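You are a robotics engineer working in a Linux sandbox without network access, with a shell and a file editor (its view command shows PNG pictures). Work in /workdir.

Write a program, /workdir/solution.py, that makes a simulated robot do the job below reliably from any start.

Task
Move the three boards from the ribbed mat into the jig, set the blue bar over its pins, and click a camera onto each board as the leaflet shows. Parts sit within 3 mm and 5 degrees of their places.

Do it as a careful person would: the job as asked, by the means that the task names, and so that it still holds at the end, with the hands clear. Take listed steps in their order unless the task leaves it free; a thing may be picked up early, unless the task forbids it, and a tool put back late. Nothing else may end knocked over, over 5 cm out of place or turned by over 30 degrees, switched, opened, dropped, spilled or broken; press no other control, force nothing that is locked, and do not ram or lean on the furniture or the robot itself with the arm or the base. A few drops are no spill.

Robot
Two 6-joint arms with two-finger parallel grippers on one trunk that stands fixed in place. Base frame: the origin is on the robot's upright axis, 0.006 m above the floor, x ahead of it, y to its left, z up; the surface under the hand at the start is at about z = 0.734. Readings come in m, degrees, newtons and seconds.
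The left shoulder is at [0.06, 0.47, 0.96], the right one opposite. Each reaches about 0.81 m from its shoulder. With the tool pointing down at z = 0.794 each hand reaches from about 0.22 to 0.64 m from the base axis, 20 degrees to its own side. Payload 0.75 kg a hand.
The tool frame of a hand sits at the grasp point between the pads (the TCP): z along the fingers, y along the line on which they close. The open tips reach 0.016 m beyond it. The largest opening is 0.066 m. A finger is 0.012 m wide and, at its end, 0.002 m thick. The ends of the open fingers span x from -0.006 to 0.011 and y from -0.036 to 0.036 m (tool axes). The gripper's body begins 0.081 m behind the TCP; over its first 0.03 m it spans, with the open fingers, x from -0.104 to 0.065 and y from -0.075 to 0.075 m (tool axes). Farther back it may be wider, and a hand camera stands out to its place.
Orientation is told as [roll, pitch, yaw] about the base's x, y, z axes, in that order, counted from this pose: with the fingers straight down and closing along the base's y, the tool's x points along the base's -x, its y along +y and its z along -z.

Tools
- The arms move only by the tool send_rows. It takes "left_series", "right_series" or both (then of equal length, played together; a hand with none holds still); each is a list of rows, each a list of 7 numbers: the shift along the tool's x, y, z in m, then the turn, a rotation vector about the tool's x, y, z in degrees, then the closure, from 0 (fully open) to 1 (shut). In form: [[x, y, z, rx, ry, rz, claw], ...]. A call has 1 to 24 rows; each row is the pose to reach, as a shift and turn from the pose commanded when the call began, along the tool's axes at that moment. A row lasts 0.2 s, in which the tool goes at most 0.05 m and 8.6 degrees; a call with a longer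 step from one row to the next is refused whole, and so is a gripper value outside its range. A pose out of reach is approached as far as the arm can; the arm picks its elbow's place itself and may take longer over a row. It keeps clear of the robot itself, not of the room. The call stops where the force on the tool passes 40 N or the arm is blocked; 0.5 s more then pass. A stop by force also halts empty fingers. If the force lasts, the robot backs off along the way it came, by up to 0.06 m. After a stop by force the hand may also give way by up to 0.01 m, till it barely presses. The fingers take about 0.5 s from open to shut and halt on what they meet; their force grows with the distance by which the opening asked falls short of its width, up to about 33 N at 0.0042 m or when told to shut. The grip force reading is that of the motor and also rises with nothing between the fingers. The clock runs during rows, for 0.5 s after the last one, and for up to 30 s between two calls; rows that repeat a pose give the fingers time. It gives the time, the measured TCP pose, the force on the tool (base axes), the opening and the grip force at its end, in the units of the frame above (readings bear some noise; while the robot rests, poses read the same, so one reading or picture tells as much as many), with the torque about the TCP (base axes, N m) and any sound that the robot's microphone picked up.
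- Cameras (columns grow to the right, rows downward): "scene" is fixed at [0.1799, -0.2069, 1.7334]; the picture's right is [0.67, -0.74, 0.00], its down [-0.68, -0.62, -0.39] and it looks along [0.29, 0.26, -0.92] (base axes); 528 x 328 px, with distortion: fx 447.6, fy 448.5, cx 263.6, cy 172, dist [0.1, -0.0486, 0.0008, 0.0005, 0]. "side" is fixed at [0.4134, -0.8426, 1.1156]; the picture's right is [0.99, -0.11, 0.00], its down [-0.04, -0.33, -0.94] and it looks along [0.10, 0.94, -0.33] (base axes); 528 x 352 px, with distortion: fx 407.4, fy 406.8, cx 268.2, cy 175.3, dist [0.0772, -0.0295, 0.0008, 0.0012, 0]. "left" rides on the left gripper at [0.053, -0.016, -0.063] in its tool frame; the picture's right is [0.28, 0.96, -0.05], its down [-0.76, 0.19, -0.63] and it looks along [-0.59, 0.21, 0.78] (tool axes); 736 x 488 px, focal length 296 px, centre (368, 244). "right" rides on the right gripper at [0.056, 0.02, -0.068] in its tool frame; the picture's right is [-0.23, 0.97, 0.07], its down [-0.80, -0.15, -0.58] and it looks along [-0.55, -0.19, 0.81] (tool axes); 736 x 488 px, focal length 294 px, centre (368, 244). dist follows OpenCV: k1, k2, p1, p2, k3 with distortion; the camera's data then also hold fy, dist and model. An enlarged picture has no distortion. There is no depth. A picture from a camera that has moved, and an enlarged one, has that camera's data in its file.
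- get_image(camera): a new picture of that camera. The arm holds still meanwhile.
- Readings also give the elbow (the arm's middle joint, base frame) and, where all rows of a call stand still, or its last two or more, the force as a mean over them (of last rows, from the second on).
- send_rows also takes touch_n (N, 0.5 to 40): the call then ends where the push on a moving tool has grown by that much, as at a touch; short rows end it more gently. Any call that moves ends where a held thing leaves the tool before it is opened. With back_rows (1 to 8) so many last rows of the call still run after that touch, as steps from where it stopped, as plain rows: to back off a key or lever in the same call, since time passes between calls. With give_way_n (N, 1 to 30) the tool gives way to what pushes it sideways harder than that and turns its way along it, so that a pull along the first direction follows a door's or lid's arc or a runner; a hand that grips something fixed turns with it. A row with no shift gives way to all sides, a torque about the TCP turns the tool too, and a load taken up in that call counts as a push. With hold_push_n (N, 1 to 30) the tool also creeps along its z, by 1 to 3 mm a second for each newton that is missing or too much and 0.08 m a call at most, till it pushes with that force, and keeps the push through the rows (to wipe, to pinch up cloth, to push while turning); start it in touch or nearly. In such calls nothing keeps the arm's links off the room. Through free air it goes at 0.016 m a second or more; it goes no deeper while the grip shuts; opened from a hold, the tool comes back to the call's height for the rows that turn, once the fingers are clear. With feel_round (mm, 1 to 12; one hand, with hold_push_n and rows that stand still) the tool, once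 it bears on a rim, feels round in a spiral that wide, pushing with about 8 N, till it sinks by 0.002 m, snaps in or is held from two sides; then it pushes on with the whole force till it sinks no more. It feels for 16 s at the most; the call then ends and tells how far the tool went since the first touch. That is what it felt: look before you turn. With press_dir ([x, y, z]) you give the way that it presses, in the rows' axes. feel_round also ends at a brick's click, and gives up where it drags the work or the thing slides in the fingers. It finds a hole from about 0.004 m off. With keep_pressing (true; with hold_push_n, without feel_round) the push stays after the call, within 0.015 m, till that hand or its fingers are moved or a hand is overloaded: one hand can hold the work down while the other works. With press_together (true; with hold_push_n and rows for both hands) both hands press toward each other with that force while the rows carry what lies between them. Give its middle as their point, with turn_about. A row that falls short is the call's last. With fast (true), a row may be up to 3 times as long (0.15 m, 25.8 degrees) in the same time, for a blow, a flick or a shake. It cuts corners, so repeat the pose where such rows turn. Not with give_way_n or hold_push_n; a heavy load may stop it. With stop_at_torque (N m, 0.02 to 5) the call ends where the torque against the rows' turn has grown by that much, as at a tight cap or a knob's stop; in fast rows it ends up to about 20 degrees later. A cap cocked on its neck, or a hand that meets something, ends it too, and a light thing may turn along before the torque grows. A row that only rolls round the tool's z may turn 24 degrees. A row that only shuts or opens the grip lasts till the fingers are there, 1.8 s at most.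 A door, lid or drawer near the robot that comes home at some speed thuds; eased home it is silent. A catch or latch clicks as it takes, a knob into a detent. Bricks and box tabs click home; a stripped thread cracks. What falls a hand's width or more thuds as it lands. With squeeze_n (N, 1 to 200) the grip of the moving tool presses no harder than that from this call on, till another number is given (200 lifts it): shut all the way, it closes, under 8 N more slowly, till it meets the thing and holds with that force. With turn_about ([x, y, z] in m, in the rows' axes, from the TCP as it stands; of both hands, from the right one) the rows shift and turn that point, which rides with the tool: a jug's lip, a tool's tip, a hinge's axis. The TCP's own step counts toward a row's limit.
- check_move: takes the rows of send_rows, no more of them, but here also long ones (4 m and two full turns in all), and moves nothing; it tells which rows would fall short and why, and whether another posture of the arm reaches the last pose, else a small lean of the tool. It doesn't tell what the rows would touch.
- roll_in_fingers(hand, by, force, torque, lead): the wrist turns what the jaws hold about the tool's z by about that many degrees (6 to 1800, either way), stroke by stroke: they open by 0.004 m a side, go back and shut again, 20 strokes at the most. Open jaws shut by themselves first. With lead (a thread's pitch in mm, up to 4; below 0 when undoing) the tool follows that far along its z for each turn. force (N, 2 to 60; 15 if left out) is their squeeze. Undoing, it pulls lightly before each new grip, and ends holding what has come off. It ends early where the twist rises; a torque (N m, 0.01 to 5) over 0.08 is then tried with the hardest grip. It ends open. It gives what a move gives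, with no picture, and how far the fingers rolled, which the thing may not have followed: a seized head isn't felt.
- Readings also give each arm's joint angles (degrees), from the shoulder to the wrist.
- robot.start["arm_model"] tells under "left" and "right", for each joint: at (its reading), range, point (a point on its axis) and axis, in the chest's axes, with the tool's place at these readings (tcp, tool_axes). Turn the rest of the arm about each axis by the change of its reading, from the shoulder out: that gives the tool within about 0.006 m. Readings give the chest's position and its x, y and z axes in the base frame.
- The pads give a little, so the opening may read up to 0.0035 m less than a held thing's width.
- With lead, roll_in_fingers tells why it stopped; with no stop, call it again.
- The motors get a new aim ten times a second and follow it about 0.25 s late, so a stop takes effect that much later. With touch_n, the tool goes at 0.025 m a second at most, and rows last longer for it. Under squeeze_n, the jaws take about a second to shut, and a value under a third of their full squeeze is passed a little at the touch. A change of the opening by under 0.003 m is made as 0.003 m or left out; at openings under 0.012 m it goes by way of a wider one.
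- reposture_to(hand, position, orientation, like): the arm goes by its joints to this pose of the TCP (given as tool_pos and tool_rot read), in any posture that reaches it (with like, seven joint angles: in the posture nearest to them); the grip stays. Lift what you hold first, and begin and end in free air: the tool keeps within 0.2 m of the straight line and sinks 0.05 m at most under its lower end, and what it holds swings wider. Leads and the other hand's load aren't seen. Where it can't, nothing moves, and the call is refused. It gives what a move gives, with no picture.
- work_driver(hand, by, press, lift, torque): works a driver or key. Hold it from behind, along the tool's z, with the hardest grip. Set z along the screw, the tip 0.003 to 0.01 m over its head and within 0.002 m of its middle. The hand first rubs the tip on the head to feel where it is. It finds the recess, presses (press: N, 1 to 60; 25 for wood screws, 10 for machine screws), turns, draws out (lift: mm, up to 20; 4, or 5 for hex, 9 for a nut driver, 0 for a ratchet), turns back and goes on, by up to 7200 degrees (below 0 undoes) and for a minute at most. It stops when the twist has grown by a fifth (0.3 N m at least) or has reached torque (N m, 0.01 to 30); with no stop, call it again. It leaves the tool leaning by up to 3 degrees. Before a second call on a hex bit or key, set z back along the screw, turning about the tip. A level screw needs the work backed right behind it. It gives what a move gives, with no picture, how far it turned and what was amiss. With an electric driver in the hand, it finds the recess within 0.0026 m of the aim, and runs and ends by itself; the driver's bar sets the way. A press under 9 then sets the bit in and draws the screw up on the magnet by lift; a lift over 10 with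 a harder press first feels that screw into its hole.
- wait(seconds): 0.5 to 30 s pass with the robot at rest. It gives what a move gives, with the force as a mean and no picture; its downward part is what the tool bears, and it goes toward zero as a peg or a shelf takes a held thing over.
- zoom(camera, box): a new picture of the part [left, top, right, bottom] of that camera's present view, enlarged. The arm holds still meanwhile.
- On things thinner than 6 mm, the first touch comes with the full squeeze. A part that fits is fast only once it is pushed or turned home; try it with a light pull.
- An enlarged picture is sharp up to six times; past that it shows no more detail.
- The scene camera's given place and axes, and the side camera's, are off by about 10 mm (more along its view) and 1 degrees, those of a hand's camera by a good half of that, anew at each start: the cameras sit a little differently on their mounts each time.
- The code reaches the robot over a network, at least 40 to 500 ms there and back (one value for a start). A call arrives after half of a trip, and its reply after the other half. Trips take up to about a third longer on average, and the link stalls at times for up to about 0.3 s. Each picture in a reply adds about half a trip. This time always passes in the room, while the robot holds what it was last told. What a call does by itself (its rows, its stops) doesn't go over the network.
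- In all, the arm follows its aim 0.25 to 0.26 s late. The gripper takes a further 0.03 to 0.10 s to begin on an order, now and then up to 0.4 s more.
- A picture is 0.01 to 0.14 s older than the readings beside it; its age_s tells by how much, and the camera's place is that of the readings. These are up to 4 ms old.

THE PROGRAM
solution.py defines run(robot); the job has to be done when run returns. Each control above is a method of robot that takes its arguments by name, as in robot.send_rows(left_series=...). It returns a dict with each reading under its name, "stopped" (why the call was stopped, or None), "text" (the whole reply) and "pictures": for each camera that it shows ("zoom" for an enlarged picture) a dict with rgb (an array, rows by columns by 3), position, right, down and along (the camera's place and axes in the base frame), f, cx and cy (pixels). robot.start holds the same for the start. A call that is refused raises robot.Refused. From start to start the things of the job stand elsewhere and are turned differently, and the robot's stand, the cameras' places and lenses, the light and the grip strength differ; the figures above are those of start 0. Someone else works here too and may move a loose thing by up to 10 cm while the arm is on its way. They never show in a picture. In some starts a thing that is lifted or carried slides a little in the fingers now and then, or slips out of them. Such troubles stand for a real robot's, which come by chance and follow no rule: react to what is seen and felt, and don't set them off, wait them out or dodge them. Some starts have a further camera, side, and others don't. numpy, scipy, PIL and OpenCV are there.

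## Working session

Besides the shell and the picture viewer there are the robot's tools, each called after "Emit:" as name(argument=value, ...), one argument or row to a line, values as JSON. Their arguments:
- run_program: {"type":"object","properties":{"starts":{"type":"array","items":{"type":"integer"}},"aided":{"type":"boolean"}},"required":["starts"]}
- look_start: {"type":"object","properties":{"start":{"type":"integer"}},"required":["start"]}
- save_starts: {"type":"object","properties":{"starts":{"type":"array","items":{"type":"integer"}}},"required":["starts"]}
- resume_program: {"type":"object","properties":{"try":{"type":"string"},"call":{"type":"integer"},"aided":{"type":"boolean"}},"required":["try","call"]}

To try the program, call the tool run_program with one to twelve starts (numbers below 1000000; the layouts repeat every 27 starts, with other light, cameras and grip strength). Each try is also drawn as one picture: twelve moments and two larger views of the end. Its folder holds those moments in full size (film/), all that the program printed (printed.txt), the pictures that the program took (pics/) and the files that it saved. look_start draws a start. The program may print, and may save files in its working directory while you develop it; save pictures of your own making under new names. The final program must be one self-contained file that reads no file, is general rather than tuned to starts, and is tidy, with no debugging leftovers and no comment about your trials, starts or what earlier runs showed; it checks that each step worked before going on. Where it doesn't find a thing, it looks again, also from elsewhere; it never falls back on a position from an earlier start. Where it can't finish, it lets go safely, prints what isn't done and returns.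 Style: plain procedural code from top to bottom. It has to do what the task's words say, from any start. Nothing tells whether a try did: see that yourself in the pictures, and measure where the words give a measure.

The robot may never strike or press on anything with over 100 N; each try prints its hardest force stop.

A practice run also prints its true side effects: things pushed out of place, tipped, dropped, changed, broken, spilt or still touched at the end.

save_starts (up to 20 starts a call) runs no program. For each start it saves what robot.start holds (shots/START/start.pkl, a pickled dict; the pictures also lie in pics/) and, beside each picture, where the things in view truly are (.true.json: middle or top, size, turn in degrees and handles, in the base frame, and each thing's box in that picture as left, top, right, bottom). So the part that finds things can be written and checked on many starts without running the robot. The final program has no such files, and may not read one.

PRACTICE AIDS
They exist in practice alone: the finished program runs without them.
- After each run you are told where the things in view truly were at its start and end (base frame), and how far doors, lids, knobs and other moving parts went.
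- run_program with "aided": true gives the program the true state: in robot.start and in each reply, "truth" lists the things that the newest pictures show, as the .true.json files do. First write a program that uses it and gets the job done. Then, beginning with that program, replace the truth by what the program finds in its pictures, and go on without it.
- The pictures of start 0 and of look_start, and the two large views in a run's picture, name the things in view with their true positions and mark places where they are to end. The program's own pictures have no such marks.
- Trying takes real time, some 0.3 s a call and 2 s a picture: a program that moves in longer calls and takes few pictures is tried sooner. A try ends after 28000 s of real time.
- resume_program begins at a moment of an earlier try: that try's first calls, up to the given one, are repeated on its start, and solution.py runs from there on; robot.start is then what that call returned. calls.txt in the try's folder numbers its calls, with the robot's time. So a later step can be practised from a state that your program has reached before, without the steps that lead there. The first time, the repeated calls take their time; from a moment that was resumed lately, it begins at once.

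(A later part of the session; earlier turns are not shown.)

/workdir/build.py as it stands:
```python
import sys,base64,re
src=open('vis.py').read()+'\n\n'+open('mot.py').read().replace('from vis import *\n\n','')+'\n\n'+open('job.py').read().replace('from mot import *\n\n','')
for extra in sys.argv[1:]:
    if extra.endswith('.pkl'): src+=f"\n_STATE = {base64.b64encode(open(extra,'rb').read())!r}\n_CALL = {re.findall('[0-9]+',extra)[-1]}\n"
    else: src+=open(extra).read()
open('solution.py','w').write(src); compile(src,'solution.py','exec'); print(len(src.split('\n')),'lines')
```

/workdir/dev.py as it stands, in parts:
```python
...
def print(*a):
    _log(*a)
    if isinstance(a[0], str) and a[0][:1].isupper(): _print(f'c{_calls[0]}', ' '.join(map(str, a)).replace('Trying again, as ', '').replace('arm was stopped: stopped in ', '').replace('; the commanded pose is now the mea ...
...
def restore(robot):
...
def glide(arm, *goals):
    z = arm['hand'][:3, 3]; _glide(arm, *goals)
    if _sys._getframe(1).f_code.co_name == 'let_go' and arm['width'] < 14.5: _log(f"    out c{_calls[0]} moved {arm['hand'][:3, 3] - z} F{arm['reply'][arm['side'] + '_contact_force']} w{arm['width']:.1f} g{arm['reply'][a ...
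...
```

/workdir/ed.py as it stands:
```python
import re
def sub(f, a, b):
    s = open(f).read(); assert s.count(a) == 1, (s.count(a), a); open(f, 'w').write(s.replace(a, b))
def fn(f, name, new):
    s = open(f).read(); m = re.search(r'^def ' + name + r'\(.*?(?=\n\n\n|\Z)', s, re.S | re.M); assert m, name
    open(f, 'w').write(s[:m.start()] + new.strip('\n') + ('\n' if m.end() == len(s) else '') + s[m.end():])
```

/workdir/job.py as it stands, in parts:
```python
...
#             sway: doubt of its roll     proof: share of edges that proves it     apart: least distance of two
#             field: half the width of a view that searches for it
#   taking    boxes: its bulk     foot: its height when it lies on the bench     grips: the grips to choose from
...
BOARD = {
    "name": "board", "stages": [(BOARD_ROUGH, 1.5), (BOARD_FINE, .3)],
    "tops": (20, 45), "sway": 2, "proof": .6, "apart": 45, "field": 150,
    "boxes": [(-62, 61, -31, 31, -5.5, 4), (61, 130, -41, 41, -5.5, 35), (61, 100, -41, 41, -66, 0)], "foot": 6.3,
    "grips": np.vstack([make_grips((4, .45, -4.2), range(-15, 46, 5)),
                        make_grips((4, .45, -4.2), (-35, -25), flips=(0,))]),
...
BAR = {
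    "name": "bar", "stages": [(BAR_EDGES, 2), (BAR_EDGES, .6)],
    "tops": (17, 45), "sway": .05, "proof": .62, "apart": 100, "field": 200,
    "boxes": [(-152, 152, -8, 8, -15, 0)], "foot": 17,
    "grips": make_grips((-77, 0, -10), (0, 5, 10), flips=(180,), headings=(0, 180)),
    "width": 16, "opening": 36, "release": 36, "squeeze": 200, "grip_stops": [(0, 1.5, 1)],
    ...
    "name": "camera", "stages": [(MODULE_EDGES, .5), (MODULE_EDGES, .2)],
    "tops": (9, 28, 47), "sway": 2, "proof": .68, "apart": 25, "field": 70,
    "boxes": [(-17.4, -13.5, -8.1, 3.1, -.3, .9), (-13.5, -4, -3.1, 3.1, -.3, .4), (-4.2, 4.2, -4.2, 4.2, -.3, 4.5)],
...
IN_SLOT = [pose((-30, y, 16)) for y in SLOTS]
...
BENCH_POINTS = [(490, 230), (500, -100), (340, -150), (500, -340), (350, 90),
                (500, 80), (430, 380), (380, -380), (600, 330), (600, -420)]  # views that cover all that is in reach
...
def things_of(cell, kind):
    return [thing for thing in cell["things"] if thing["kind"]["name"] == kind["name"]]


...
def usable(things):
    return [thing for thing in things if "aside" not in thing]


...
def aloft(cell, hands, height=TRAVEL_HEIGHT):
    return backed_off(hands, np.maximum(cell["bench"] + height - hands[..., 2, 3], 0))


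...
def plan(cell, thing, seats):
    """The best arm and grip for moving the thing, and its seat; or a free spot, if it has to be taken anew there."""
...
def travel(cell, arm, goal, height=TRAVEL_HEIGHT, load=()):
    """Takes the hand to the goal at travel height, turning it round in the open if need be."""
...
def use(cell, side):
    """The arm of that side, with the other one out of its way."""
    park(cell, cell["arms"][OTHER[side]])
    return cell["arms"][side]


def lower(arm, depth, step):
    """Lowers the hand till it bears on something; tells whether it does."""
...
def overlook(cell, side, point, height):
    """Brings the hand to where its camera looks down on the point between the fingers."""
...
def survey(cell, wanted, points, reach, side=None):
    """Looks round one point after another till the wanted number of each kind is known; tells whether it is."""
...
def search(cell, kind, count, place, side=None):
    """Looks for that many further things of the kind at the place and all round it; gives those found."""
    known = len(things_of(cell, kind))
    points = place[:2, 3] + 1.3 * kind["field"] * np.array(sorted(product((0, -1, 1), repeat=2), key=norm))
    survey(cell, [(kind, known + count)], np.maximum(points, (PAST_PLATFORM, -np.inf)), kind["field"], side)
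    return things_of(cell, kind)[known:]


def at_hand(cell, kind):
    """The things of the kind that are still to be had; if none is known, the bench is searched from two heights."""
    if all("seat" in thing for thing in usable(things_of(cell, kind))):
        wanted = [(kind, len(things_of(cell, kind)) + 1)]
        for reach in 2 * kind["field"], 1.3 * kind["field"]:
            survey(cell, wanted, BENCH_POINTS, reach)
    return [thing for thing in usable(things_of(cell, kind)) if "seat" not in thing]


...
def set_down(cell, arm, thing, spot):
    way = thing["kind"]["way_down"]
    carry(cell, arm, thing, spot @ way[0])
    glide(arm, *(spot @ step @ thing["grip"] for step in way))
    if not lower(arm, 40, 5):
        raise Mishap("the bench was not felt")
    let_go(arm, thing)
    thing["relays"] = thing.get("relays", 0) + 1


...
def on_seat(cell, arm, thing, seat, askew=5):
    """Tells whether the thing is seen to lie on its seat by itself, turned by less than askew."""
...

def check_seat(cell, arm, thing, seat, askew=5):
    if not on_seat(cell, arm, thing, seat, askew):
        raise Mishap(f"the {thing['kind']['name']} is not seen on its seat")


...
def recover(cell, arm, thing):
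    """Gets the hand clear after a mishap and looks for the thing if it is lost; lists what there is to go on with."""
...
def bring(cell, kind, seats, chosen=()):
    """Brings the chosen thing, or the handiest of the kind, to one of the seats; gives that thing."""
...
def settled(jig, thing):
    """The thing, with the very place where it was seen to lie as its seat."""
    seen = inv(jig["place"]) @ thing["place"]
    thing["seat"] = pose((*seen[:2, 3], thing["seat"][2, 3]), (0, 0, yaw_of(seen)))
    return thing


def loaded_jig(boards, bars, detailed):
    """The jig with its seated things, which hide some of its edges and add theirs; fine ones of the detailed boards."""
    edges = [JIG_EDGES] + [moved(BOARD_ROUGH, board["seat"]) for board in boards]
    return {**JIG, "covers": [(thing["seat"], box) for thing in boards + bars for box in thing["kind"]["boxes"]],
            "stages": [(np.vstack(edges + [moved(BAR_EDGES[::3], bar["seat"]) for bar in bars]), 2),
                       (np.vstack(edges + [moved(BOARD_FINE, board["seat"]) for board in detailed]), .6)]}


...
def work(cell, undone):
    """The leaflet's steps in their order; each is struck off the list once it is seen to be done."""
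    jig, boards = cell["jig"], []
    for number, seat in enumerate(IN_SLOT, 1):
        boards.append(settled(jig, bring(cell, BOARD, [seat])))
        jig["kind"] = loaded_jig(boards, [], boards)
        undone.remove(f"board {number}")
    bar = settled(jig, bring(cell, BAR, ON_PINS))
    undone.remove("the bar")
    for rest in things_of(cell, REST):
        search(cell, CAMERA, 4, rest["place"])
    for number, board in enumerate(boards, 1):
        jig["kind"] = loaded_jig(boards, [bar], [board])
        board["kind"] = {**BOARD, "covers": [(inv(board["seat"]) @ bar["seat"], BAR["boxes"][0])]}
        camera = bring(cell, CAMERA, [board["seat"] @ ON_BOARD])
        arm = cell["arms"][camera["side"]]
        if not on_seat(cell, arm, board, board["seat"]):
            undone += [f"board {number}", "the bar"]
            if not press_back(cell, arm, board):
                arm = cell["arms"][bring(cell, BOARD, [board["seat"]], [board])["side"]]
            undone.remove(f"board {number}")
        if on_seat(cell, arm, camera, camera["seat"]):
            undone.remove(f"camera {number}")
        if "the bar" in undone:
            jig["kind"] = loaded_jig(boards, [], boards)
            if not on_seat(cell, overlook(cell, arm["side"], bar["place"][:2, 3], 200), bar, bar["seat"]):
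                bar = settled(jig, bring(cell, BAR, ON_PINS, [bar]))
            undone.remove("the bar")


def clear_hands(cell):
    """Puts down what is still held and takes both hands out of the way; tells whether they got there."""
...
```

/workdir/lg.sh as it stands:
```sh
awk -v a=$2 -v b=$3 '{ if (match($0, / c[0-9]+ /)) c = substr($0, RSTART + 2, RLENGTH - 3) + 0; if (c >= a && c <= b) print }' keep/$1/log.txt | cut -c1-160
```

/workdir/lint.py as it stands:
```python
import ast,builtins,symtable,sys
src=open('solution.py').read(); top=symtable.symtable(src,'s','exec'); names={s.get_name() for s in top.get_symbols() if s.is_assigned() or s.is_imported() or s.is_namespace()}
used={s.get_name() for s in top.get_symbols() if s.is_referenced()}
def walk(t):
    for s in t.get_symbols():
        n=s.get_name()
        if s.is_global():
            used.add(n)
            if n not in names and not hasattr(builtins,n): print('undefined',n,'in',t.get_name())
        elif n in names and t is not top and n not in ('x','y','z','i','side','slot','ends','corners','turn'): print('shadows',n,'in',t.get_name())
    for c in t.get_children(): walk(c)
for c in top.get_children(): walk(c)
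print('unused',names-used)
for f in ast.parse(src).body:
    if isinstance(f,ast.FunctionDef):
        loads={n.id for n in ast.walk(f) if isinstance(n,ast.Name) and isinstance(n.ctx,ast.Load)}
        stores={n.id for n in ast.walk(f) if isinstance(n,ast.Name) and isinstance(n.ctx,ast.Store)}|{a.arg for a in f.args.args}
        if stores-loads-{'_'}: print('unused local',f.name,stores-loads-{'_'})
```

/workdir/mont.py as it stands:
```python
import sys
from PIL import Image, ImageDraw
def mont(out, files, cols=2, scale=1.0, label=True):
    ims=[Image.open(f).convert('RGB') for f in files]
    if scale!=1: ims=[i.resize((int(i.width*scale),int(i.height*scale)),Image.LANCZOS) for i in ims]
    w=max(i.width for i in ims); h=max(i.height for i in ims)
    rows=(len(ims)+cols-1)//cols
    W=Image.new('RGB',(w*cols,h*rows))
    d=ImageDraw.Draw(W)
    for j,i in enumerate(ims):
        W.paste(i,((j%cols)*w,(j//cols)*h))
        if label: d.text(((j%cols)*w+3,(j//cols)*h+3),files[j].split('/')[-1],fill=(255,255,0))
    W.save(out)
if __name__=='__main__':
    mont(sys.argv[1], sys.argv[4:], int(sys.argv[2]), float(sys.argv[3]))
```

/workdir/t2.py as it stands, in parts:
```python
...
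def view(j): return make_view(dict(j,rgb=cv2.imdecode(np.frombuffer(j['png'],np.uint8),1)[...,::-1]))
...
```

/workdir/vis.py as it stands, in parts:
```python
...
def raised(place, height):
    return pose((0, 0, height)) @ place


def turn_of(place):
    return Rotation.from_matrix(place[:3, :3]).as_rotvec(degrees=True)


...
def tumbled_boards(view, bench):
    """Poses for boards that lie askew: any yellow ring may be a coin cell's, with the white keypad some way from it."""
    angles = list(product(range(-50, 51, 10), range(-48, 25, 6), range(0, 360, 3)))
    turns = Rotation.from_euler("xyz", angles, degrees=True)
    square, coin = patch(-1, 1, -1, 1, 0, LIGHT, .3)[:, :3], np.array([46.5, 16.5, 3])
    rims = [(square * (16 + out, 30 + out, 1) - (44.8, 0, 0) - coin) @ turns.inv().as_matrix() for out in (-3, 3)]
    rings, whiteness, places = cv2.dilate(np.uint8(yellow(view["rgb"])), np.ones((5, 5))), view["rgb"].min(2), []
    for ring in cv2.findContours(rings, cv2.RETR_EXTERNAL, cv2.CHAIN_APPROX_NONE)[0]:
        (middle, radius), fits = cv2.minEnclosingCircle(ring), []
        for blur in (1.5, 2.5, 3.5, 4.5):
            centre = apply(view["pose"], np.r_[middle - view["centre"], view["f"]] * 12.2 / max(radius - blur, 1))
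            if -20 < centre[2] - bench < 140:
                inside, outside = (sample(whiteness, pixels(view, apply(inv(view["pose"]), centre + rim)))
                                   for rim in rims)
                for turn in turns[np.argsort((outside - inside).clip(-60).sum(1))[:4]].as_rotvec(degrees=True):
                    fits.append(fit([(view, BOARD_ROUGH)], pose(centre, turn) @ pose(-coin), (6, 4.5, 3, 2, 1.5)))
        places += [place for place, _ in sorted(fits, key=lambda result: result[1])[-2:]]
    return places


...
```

```bash
cd /workdir && sh lg.sh 132_start2104 408 465 | cut -c1-150 | head -60
```

```text
  #139 c408 cameraB grasp r3 q0.93 d[0.3 0.3 0.1] [-0.1 -1.2  0.7]
    nudge c409 [-0.3  0.1 -5.5] miss [-0.  -0.3 -0.7] spare [28.6] F[-1.6, 0.2, 1.9] w13.2
  #140 c410 cameraB grasp r3 q0.84 d[ 0.4 -0.2  0.3] [-0.2 -0.7 -0.2]
    nudge c416 [ 0.  0. -5.] miss [ 0.1 -0.1  0. ] spare [73.4] F[0.1, -0.8, 0.3] w7.3
    nudge c417 [-0.1  0.1 -5. ] miss [0.  0.3 0.3] spare [72.3] F[-0.5, -0.8, 0.2] w7.3
    nudge c418 [-0.  -0.3 -5. ] miss [0.4 0.5 0.7] spare [71.1] F[-0.5, -0.3, 1.1] w7.3
    nudge c419 [-0.4 -0.5 -5. ] miss [0.9 0.6 0.6] spare [69.9] F[0.0, 0.2, 1.0] w7.3
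    nudge c420 [-0.9 -0.6 -5. ] miss [0.8 0.6 1.1] spare [68.8] F[-0.2, -0.3, 2.0] w7.3
    nudge c421 [-0.8 -0.6 -5. ] miss [0.6 0.5 0.9] spare [67.8] F[0.1, 0.4, 2.1] w7.3
    nudge c422 [-0.6 -0.5 -5. ] miss [0.7 0.4 1.3] spare [66.8] F[-0.3, -0.1, 1.9] w7.3
    nudge c423 [-0.7 -0.4 -5. ] miss [0.2 0.1 1.2] spare [65.8] F[-0.8, -0.6, 1.5] w7.3
    nudge c424 [-0.2 -0.1 -5. ] miss [-0.3  0.2  0.2] spare [64.5] F[-1.2, 0.0, 0.2] w7.3
    nudge c425 [ 0.3 -0.2 -5. ] miss [-0.4  0.1  0.3] spare [63.2] F[-1.8, -0.9, 1.3] w7.3
Trying again, as the bench was not felt
plan camera [ 515.1 -417.8  837.3] cost 0.0 right lean 36 flip 
    nudge c430 [ 0.  0. -5.] miss [-0.8  0.5 -0.6] spare [73.2] F[-1.9, -1.1, 0.7] w7.3
    nudge c431 [ 0.8 -0.5 -5. ] miss [-0.1  0.1 -0.2] spare [71.8] F[-0.9, 0.1, 1.3] w7.3
    nudge c432 [ 0.1 -0.1 -5. ] miss [ 0.1  0.3 -0.6] spare [70.1] F[-0.6, -1.0, 1.8] w7.3
    nudge c433 [-0.1 -0.3 -5. ] miss [ 0.1 -0.  -0.5] spare [68.7] F[-0.7, -0.7, 1.7] w7.3
    nudge c434 [-0.1  0.  -5. ] miss [ 0.1 -0.2  0.2] spare [67.4] F[-0.8, -0.1, 1.5] w7.3
    nudge c435 [-0.1  0.2 -5. ] miss [-0.9 -0.3 -0.7] spare [66.] F[-2.1, -0.4, 0.8] w7.3
    nudge c436 [ 0.9  0.3 -5. ] miss [-1.4 -0.3 -1.4] spare [64.3] F[-2.1, -1.1, 2.1] w7.3
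    nudge c437 [ 1.4  0.3 -5. ] miss [-1.2 -0.5 -0.1] spare [62.8] F[-2.4, -1.0, 2.6] w7.3
Trying again, as the bench was not felt
plan camera [ 515.1 -416.4  835.7] cost 0.0 right lean 36 flip 
    nudge c442 [ 0.  0. -5.] miss [ 0.1  0.7 -0.5] spare [73.5] F[-0.4, -0.1, 0.9] w7.3
    nudge c443 [-0.1 -0.7 -5. ] miss [0.5 1.2 0. ] spare [72.1] F[-1.2, 0.3, 0.8] w7.3
    nudge c444 [-0.5 -1.2 -5. ] miss [-0.7  0.1 -1.4] spare [70.5] F[-2.3, -0.1, 1.8] w7.3
    nudge c445 [ 0.7 -0.1 -5. ] miss [-1.3 -0.5 -1.6] spare [68.6] F[-2.3, -1.4, 0.3] w7.3
    nudge c446 [ 1.3  0.5 -5. ] miss [-1.3 -0.7 -0.8] spare [67.] F[-1.9, -0.4, 1.6] w7.3
    nudge c447 [ 1.3  0.7 -5. ] miss [-1.8 -0.7 -1.5] spare [65.4] F[-1.7, -1.1, 1.7] w7.3
    nudge c448 [ 1.8  0.7 -5. ] miss [-1.  -1.1 -0.9] spare [63.6] F[-1.1, -1.1, 1.4] w7.3
Trying again, as the bench was not felt
plan camera [ 516.9 -418.2  836.3] cost 0.0 right lean 36 flip 
    nudge c453 [ 0.  0. -5.] miss [-0.9  0.1 -1. ] spare [72.4] F[-3.5, -0.4, 0.0] w7.3
    nudge c454 [ 0.9 -0.1 -5. ] miss [-1.   0.4 -1.8] spare [70.7] F[-0.9, -0.8, 1.1] w7.3
    nudge c455 [ 1.  -0.4 -5. ] miss [-0.9  0.8 -0.7] spare [69.1] F[-1.6, -0.4, 0.9] w7.3
    nudge c456 [ 0.9 -0.8 -5. ] miss [-0.9  0.6 -0.2] spare [67.8] F[-2.4, -1.0, 0.6] w7.3
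    nudge c457 [ 0.9 -0.6 -5. ] miss [-0.6  0.6 -0.9] spare [66.1] F[-0.9, -0.4, 1.4] w7.3
    nudge c458 [ 0.6 -0.6 -5. ] miss [-0.1  0.7  0.3] spare [64.7] F[-0.7, 0.0, 1.2] w7.3
    nudge c459 [ 0.1 -0.7 -5. ] miss [-0.4  0.7 -0.2] spare [63.3] F[-2.4, -0.3, 1.4] w7.3
    nudge c460 [ 0.4 -0.7 -5. ] miss [0.  0.5 2.6] spare [62.5] F[-4.7, 0.0, 6.3] w7.3
A camera was put aside.
plan camera [ 534.  -404.1  754. ] cost 16.3 right lean 10 normal 
plan camera [ 533.7 -456.7  751. ] cost 23.9 right lean 5 flip 
plan camera [ 469.7 -432.3  755.2] cost 8.8 right lean -15 normal ('spot', [370.0, -75.0, 748.0], 0)
```

```bash
cd /workdir && cp runs/132_start2106/ov/{187,192,199,290}.* keep/132_start2106/ && python mont.py v/a.png 2 0.85 runs/132_start2106/ov/{187,192,290,193}.jpg && grep -n "^check camera" runs/132_start2106/log.txt; sh lg.sh 132_start2106 452 480 | grep -v nudge | cut -c1-150
```

```text
281:check camera [-0.   0.2 -0.2] [0.6 0.4 1.7]
393:check camera [-0.  -0.1  0.2] [-0.1  0.1  0.3]
636:check camera [-0.1  0.1  1.1] [0.1 0.6 0. ]
660:check camera [-0.1 -0.  -0.1] [ 0.1  0.6 -0.2]
    loosen c452 moved [-2.   1.5 -0.7] F[-2.3, -1.0, 0.3] w12.0 g2.8
    out c453 moved [-3.7 -1.8  5.9] F[6.9, 5.3, -0.6] w12.4 g4.0
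    out c454 moved [-1.3 -1.9 28.2] F[-0.2, 0.2, -1.8] w11.2 g0.1
  #159 c456 board on_seat r16 q0.82 d[-1.5 -0.6  1.9] [ 0.2 -2.5 -0.9]
  #160 c457 jig on_seat r16 q0.69 d[-1.5 -0.4 -0.4] [ 0.3 -0.2  0. ]
check board [ 0.  -0.1  2.4] [-0.1 -2.3 -1. ]
  #161 c460 board approach r32 q0.83 d[-0.5 -2.6 -2.1] [-0.4 -0.4 -0.3]
  #162 c462 board approach r8 q0.86 d[1.8 0.3 0.5] [-0.1 -0.1 -0.1]
  #163 c464 board approach r4 q0.88 d[ 1.2 -0.4  0.2] [-0.1 -0.1 -0.2]
  #164 c466 board approach r2 q0.90 d[ 0.4 -0.2 -0. ] [ 0.  -0.1  0. ]
    press c470 10 moved [ 0.7  0.4 -0.3] F[1.1, 0.9, 11.9] q[65.5 52.6] w0.0
  #165 c474 board on_seat r16 q0.84 d[ 2.9 -3.   0.9] [-0.7 -2.7 -1.8]
  #166 c475 jig on_seat r16 q0.69 d[ 2.1 -3.4 -1.7] [-0.6 -0.1 -0.6]
check board [ 0.8 -0.1  2.7] [-0.1 -2.6 -1.1]
== state 475 board cpu 125
plan board [ 570.8 -104.5  757. ] cost 1.7 right lean 20 flip 
  #167 c478 board approach r32 q0.81 d[-4.5  3.2  0.9] [0.5 0.3 0.8]
  #168 c480 board approach r8 q0.87 d[ 2.  -0.2  0.1] [-0.1 -0.2 -0.1]
```

View /workdir/v/a.png

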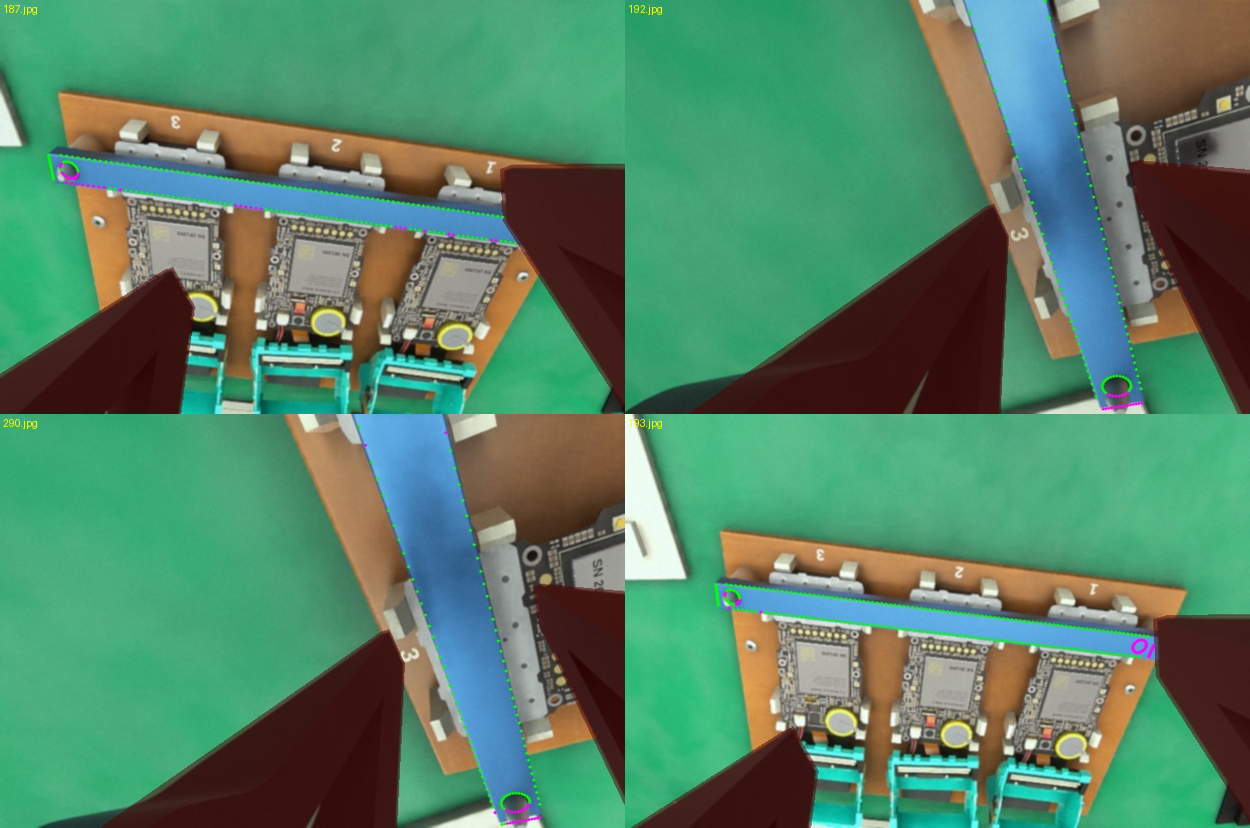

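```bash
cd /workdir && cat > e5.py <<'EOF'
from ed import *
fn('vis.py', 'yellow', '''def yellow_spots(rgb):
    """The middle and radius of each yellow spot; also of pale ones, since glare washes the colour out."""
    red, green, blue = np.moveaxis(rgb, -1, 0)
    spots = []
    for paleness in 0.58, 0.8:
        yellow = np.uint8((blue < paleness * green) & (red > 0.9 * green) & (red < 1.24 * green))
        spots += cv2.findContours(cv2.dilate(yellow, np.ones((5, 5))), cv2.RETR_EXTERNAL, cv2.CHAIN_APPROX_NONE)[0]
    return [cv2.minEnclosingCircle(spot) for spot in spots]
''')
sub('vis.py', '''    rings, whiteness, places = cv2.dilate(np.uint8(yellow(view["rgb"])), np.ones((5, 5))), view["rgb"].min(2), []
    for ring in cv2.findContours(rings, cv2.RETR_EXTERNAL, cv2.CHAIN_APPROX_NONE)[0]:
        (middle, radius), fits = cv2.minEnclosingCircle(ring), []
''', '''    whiteness, places = view["rgb"].min(2), []
    for middle, radius in yellow_spots(view["rgb"]):
        fits = []
''')
sub('vis.py', 'any yellow ring may be a coin cell\'s, with', 'any yellow spot may be a coin cell, with')
sub('job.py', 'if not lower(arm, 40, 5):', 'if not lower(arm, 80, 5):')
sub('job.py', '''    points = place[:2, 3] + 1.3 * kind["field"] * np.array(sorted(product((0, -1, 1), repeat=2), key=norm))
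''', '''    steps = [*sorted(product((0, -1.3, 1.3), repeat=2), key=norm), *product((-.4, .4), repeat=2)]
    points = place[:2, 3] + kind["field"] * np.array(steps)
''')
fn('job.py', 'at_hand', '''def at_hand(cell, kind):
    """The things of the kind to go on with; if one is missing, the bench is first searched for it from two heights."""
    known = things_of(cell, kind)
    if len(usable(known)) < kind["needed"]:
        for reach in 2 * kind["field"], 1.3 * kind["field"]:
            survey(cell, [(kind, len(known) + 1)], BENCH_POINTS, reach)
    return things_of(cell, kind)[len(known):] or [thing for thing in usable(known) if "seat" not in thing]
''')
sub('job.py', '"apart": 45, "field": 150,', '"apart": 45, "field": 150, "needed": 3,')
sub('job.py', '"apart": 100, "field": 200,', '"apart": 100, "field": 200, "needed": 1,')
sub('job.py', '"apart": 25, "field": 70,', '"apart": 25, "field": 70, "needed": 3,')
sub('job.py', 'field: half the width of a view that searches for it', 'field: half the width of a view that searches for it     needed: how many the job takes')
sub('job.py', '''            if not on_seat(cell, overlook(cell, arm["side"], bar["place"][:2, 3], 200), bar, bar["seat"]):
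''', '''            if not on_seat(cell, hand_above(cell, bar), bar, bar["seat"]):
''')
sub('job.py', '''def check_seat(cell''', '''def hand_above(cell, thing):
    """Brings the handier arm close above the seated thing, from where it is measured best; gives that arm."""
    way = plan(cell, thing, [thing["seat"]])
    arm, hand = use(cell, way["side"]), thing["place"] @ way["grip"]
    travel(cell, arm, aloft(cell, hand))
    glide(arm, raised(hand, 35))
    return arm


def check_seat(cell''')
EOF
python e5.py; cat x_work.py; cat > x_lost.py <<'EOF'


def _run(robot):
    cell = restore(robot)
    thing = next(t for t in cell['things'] if 'grip' in t); arm = cell['arms'][thing['side']]; arm['aim'] = arm['hand']
    chosen = recover(cell, arm, thing)
    print('R', [(t['place'][:3, 3], turn_of(t['place'])) for t in chosen])
    board = settled(cell['jig'], bring(cell, BOARD, [IN_SLOT[1]], chosen)); board['old'] = True
    undone = ["board 1", "board 2", "board 3", "the bar", "camera 1", "camera 2", "camera 3"]
    try: work(cell, undone)
    except Mishap as m: print('Giving up', m)
    bar = things_of(cell, BAR)[0]; boards = things_of(cell, BOARD)
    cell['jig']['kind'] = loaded_jig(boards, [], boards)
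    print('Bar', on_seat(cell, hand_above(cell, bar), bar, bar['seat']))
    clear_hands(cell); print('Left', undone)
EOF
python build.py dev.py keep/132_start2107/state142.pkl x_lost.py
```

```text
def _run(robot):
    cell = restore(robot)
    for a in cell["arms"].values(): take_aim(a)
    undone = ["board 1", "board 2", "board 3", "the bar", "camera 1", "camera 2", "camera 3"]
    try:
        work(cell, undone)
    except Mishap as mishap:
        print("Giving up, as", mishap)
    clear_hands(cell)
    print("Not done: " + ", ".join(undone) if undone else "Done.")
1802 lines
```

Emit:
resume_program(
  try="132_start2107",
  call=154,
)

```text
start 2107: the program ran to its end; ended at 1358 s after 467 calls; force stops 0; side effects: none; picture: runs/133_start2107/film.png
truly, at the start (base frame, m): terminal board middle [0.411, 0.338, 0.768], turned -77.0 degrees; terminal board middle [0.417, 0.236, 0.768], turned 95.0 degrees; terminal board middle [0.432, 0.141, 0.768], turned -83.0 degrees; hold-down bar middle [0.378, -0.149, 0.757], turned -116.0 degrees; scanner camera module middle [0.562, -0.287, 0.766], turned 123.0 degrees; scanner camera module middle [0.595, -0.331, 0.766], turned -43.0 degrees; scanner camera module middle [0.611, -0.255, 0.766], turned -57.0 degrees; scanner camera module middle [0.636, -0.3, 0.766], turned -58.0 degrees; second receipt printer middle [0.322, 0.228, 0.773], turned to -12.9 degrees (shut 0.0, open 40.0); third receipt printer middle [0.526, 0.151, 0.781], turned to 0.0 degrees (shut 0.0, open 40.0); ribbed foam mat middle [0.46, 0.254, 0.756], turned -79.0 degrees; first receipt printer middle [0.503, 0.358, 0.781], turned to -0.0 degrees (shut 0.0, open 40.0); module rest middle [0.6, -0.292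, 0.756], turned -57.0 degrees
truly, at the end (base frame, m): terminal board middle [0.557, -0.053, 0.772], turned -85.0 degrees; terminal board middle [0.565, -0.145, 0.772], turned -85.0 degrees; terminal board middle [0.549, 0.039, 0.772], turned -85.0 degrees; hold-down bar middle [0.509, -0.057, 0.782], turned -85.0 degrees; scanner camera module middle [0.589, 0.035, 0.776], turned -86.0 degrees; scanner camera module middle [0.597, -0.057, 0.776], turned -85.0 degrees; scanner camera module middle [0.611, -0.255, 0.766], turned -57.0 degrees; scanner camera module middle [0.605, -0.149, 0.776], turned -85.0 degrees; ribbed foam mat middle [0.465, 0.258, 0.756], turned -77.0 degrees; module rest middle [0.6, -0.292, 0.756], turned -57.0 degrees
truly, parts that move: second receipt printer turns from 0 (shut) to 40 (open) degrees: -12.9 at the start, -85 to 1.9 on the way, -0 at the end; third receipt printer turns from 0 (shut) to 40 (open) degrees: 0 at the start, -85 to 0 on the way, -0 at the end; first receipt printer turns from 0 (shut) to 40 (open) degrees: -0 at the start, -85 to 2.1 on the way, -0 at the end
c153 R [(array([581.1, -37.6, 797. ]), array([ 10.5, -23.9,   4.4]))]
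c219 the left row 5 (left hand): the held thing left the tool
c257 the board was not seen where it was expected
c353 the end of the bar was not seen where it was expected
c607 Bar True
c609 Left []
real 753 cpu 142
```

```bash
cd /workdir && python build.py && python lint.py | grep -v "shadows edges\|shadows facing"; awk 'length > 120' solution.py | head; cp solution.py solution_134.py; cp job.py job_134.py; cp vis.py vis_134.py; cp mot.py mot_134.py
```

```text
1635 lines
unused {'run'}
```

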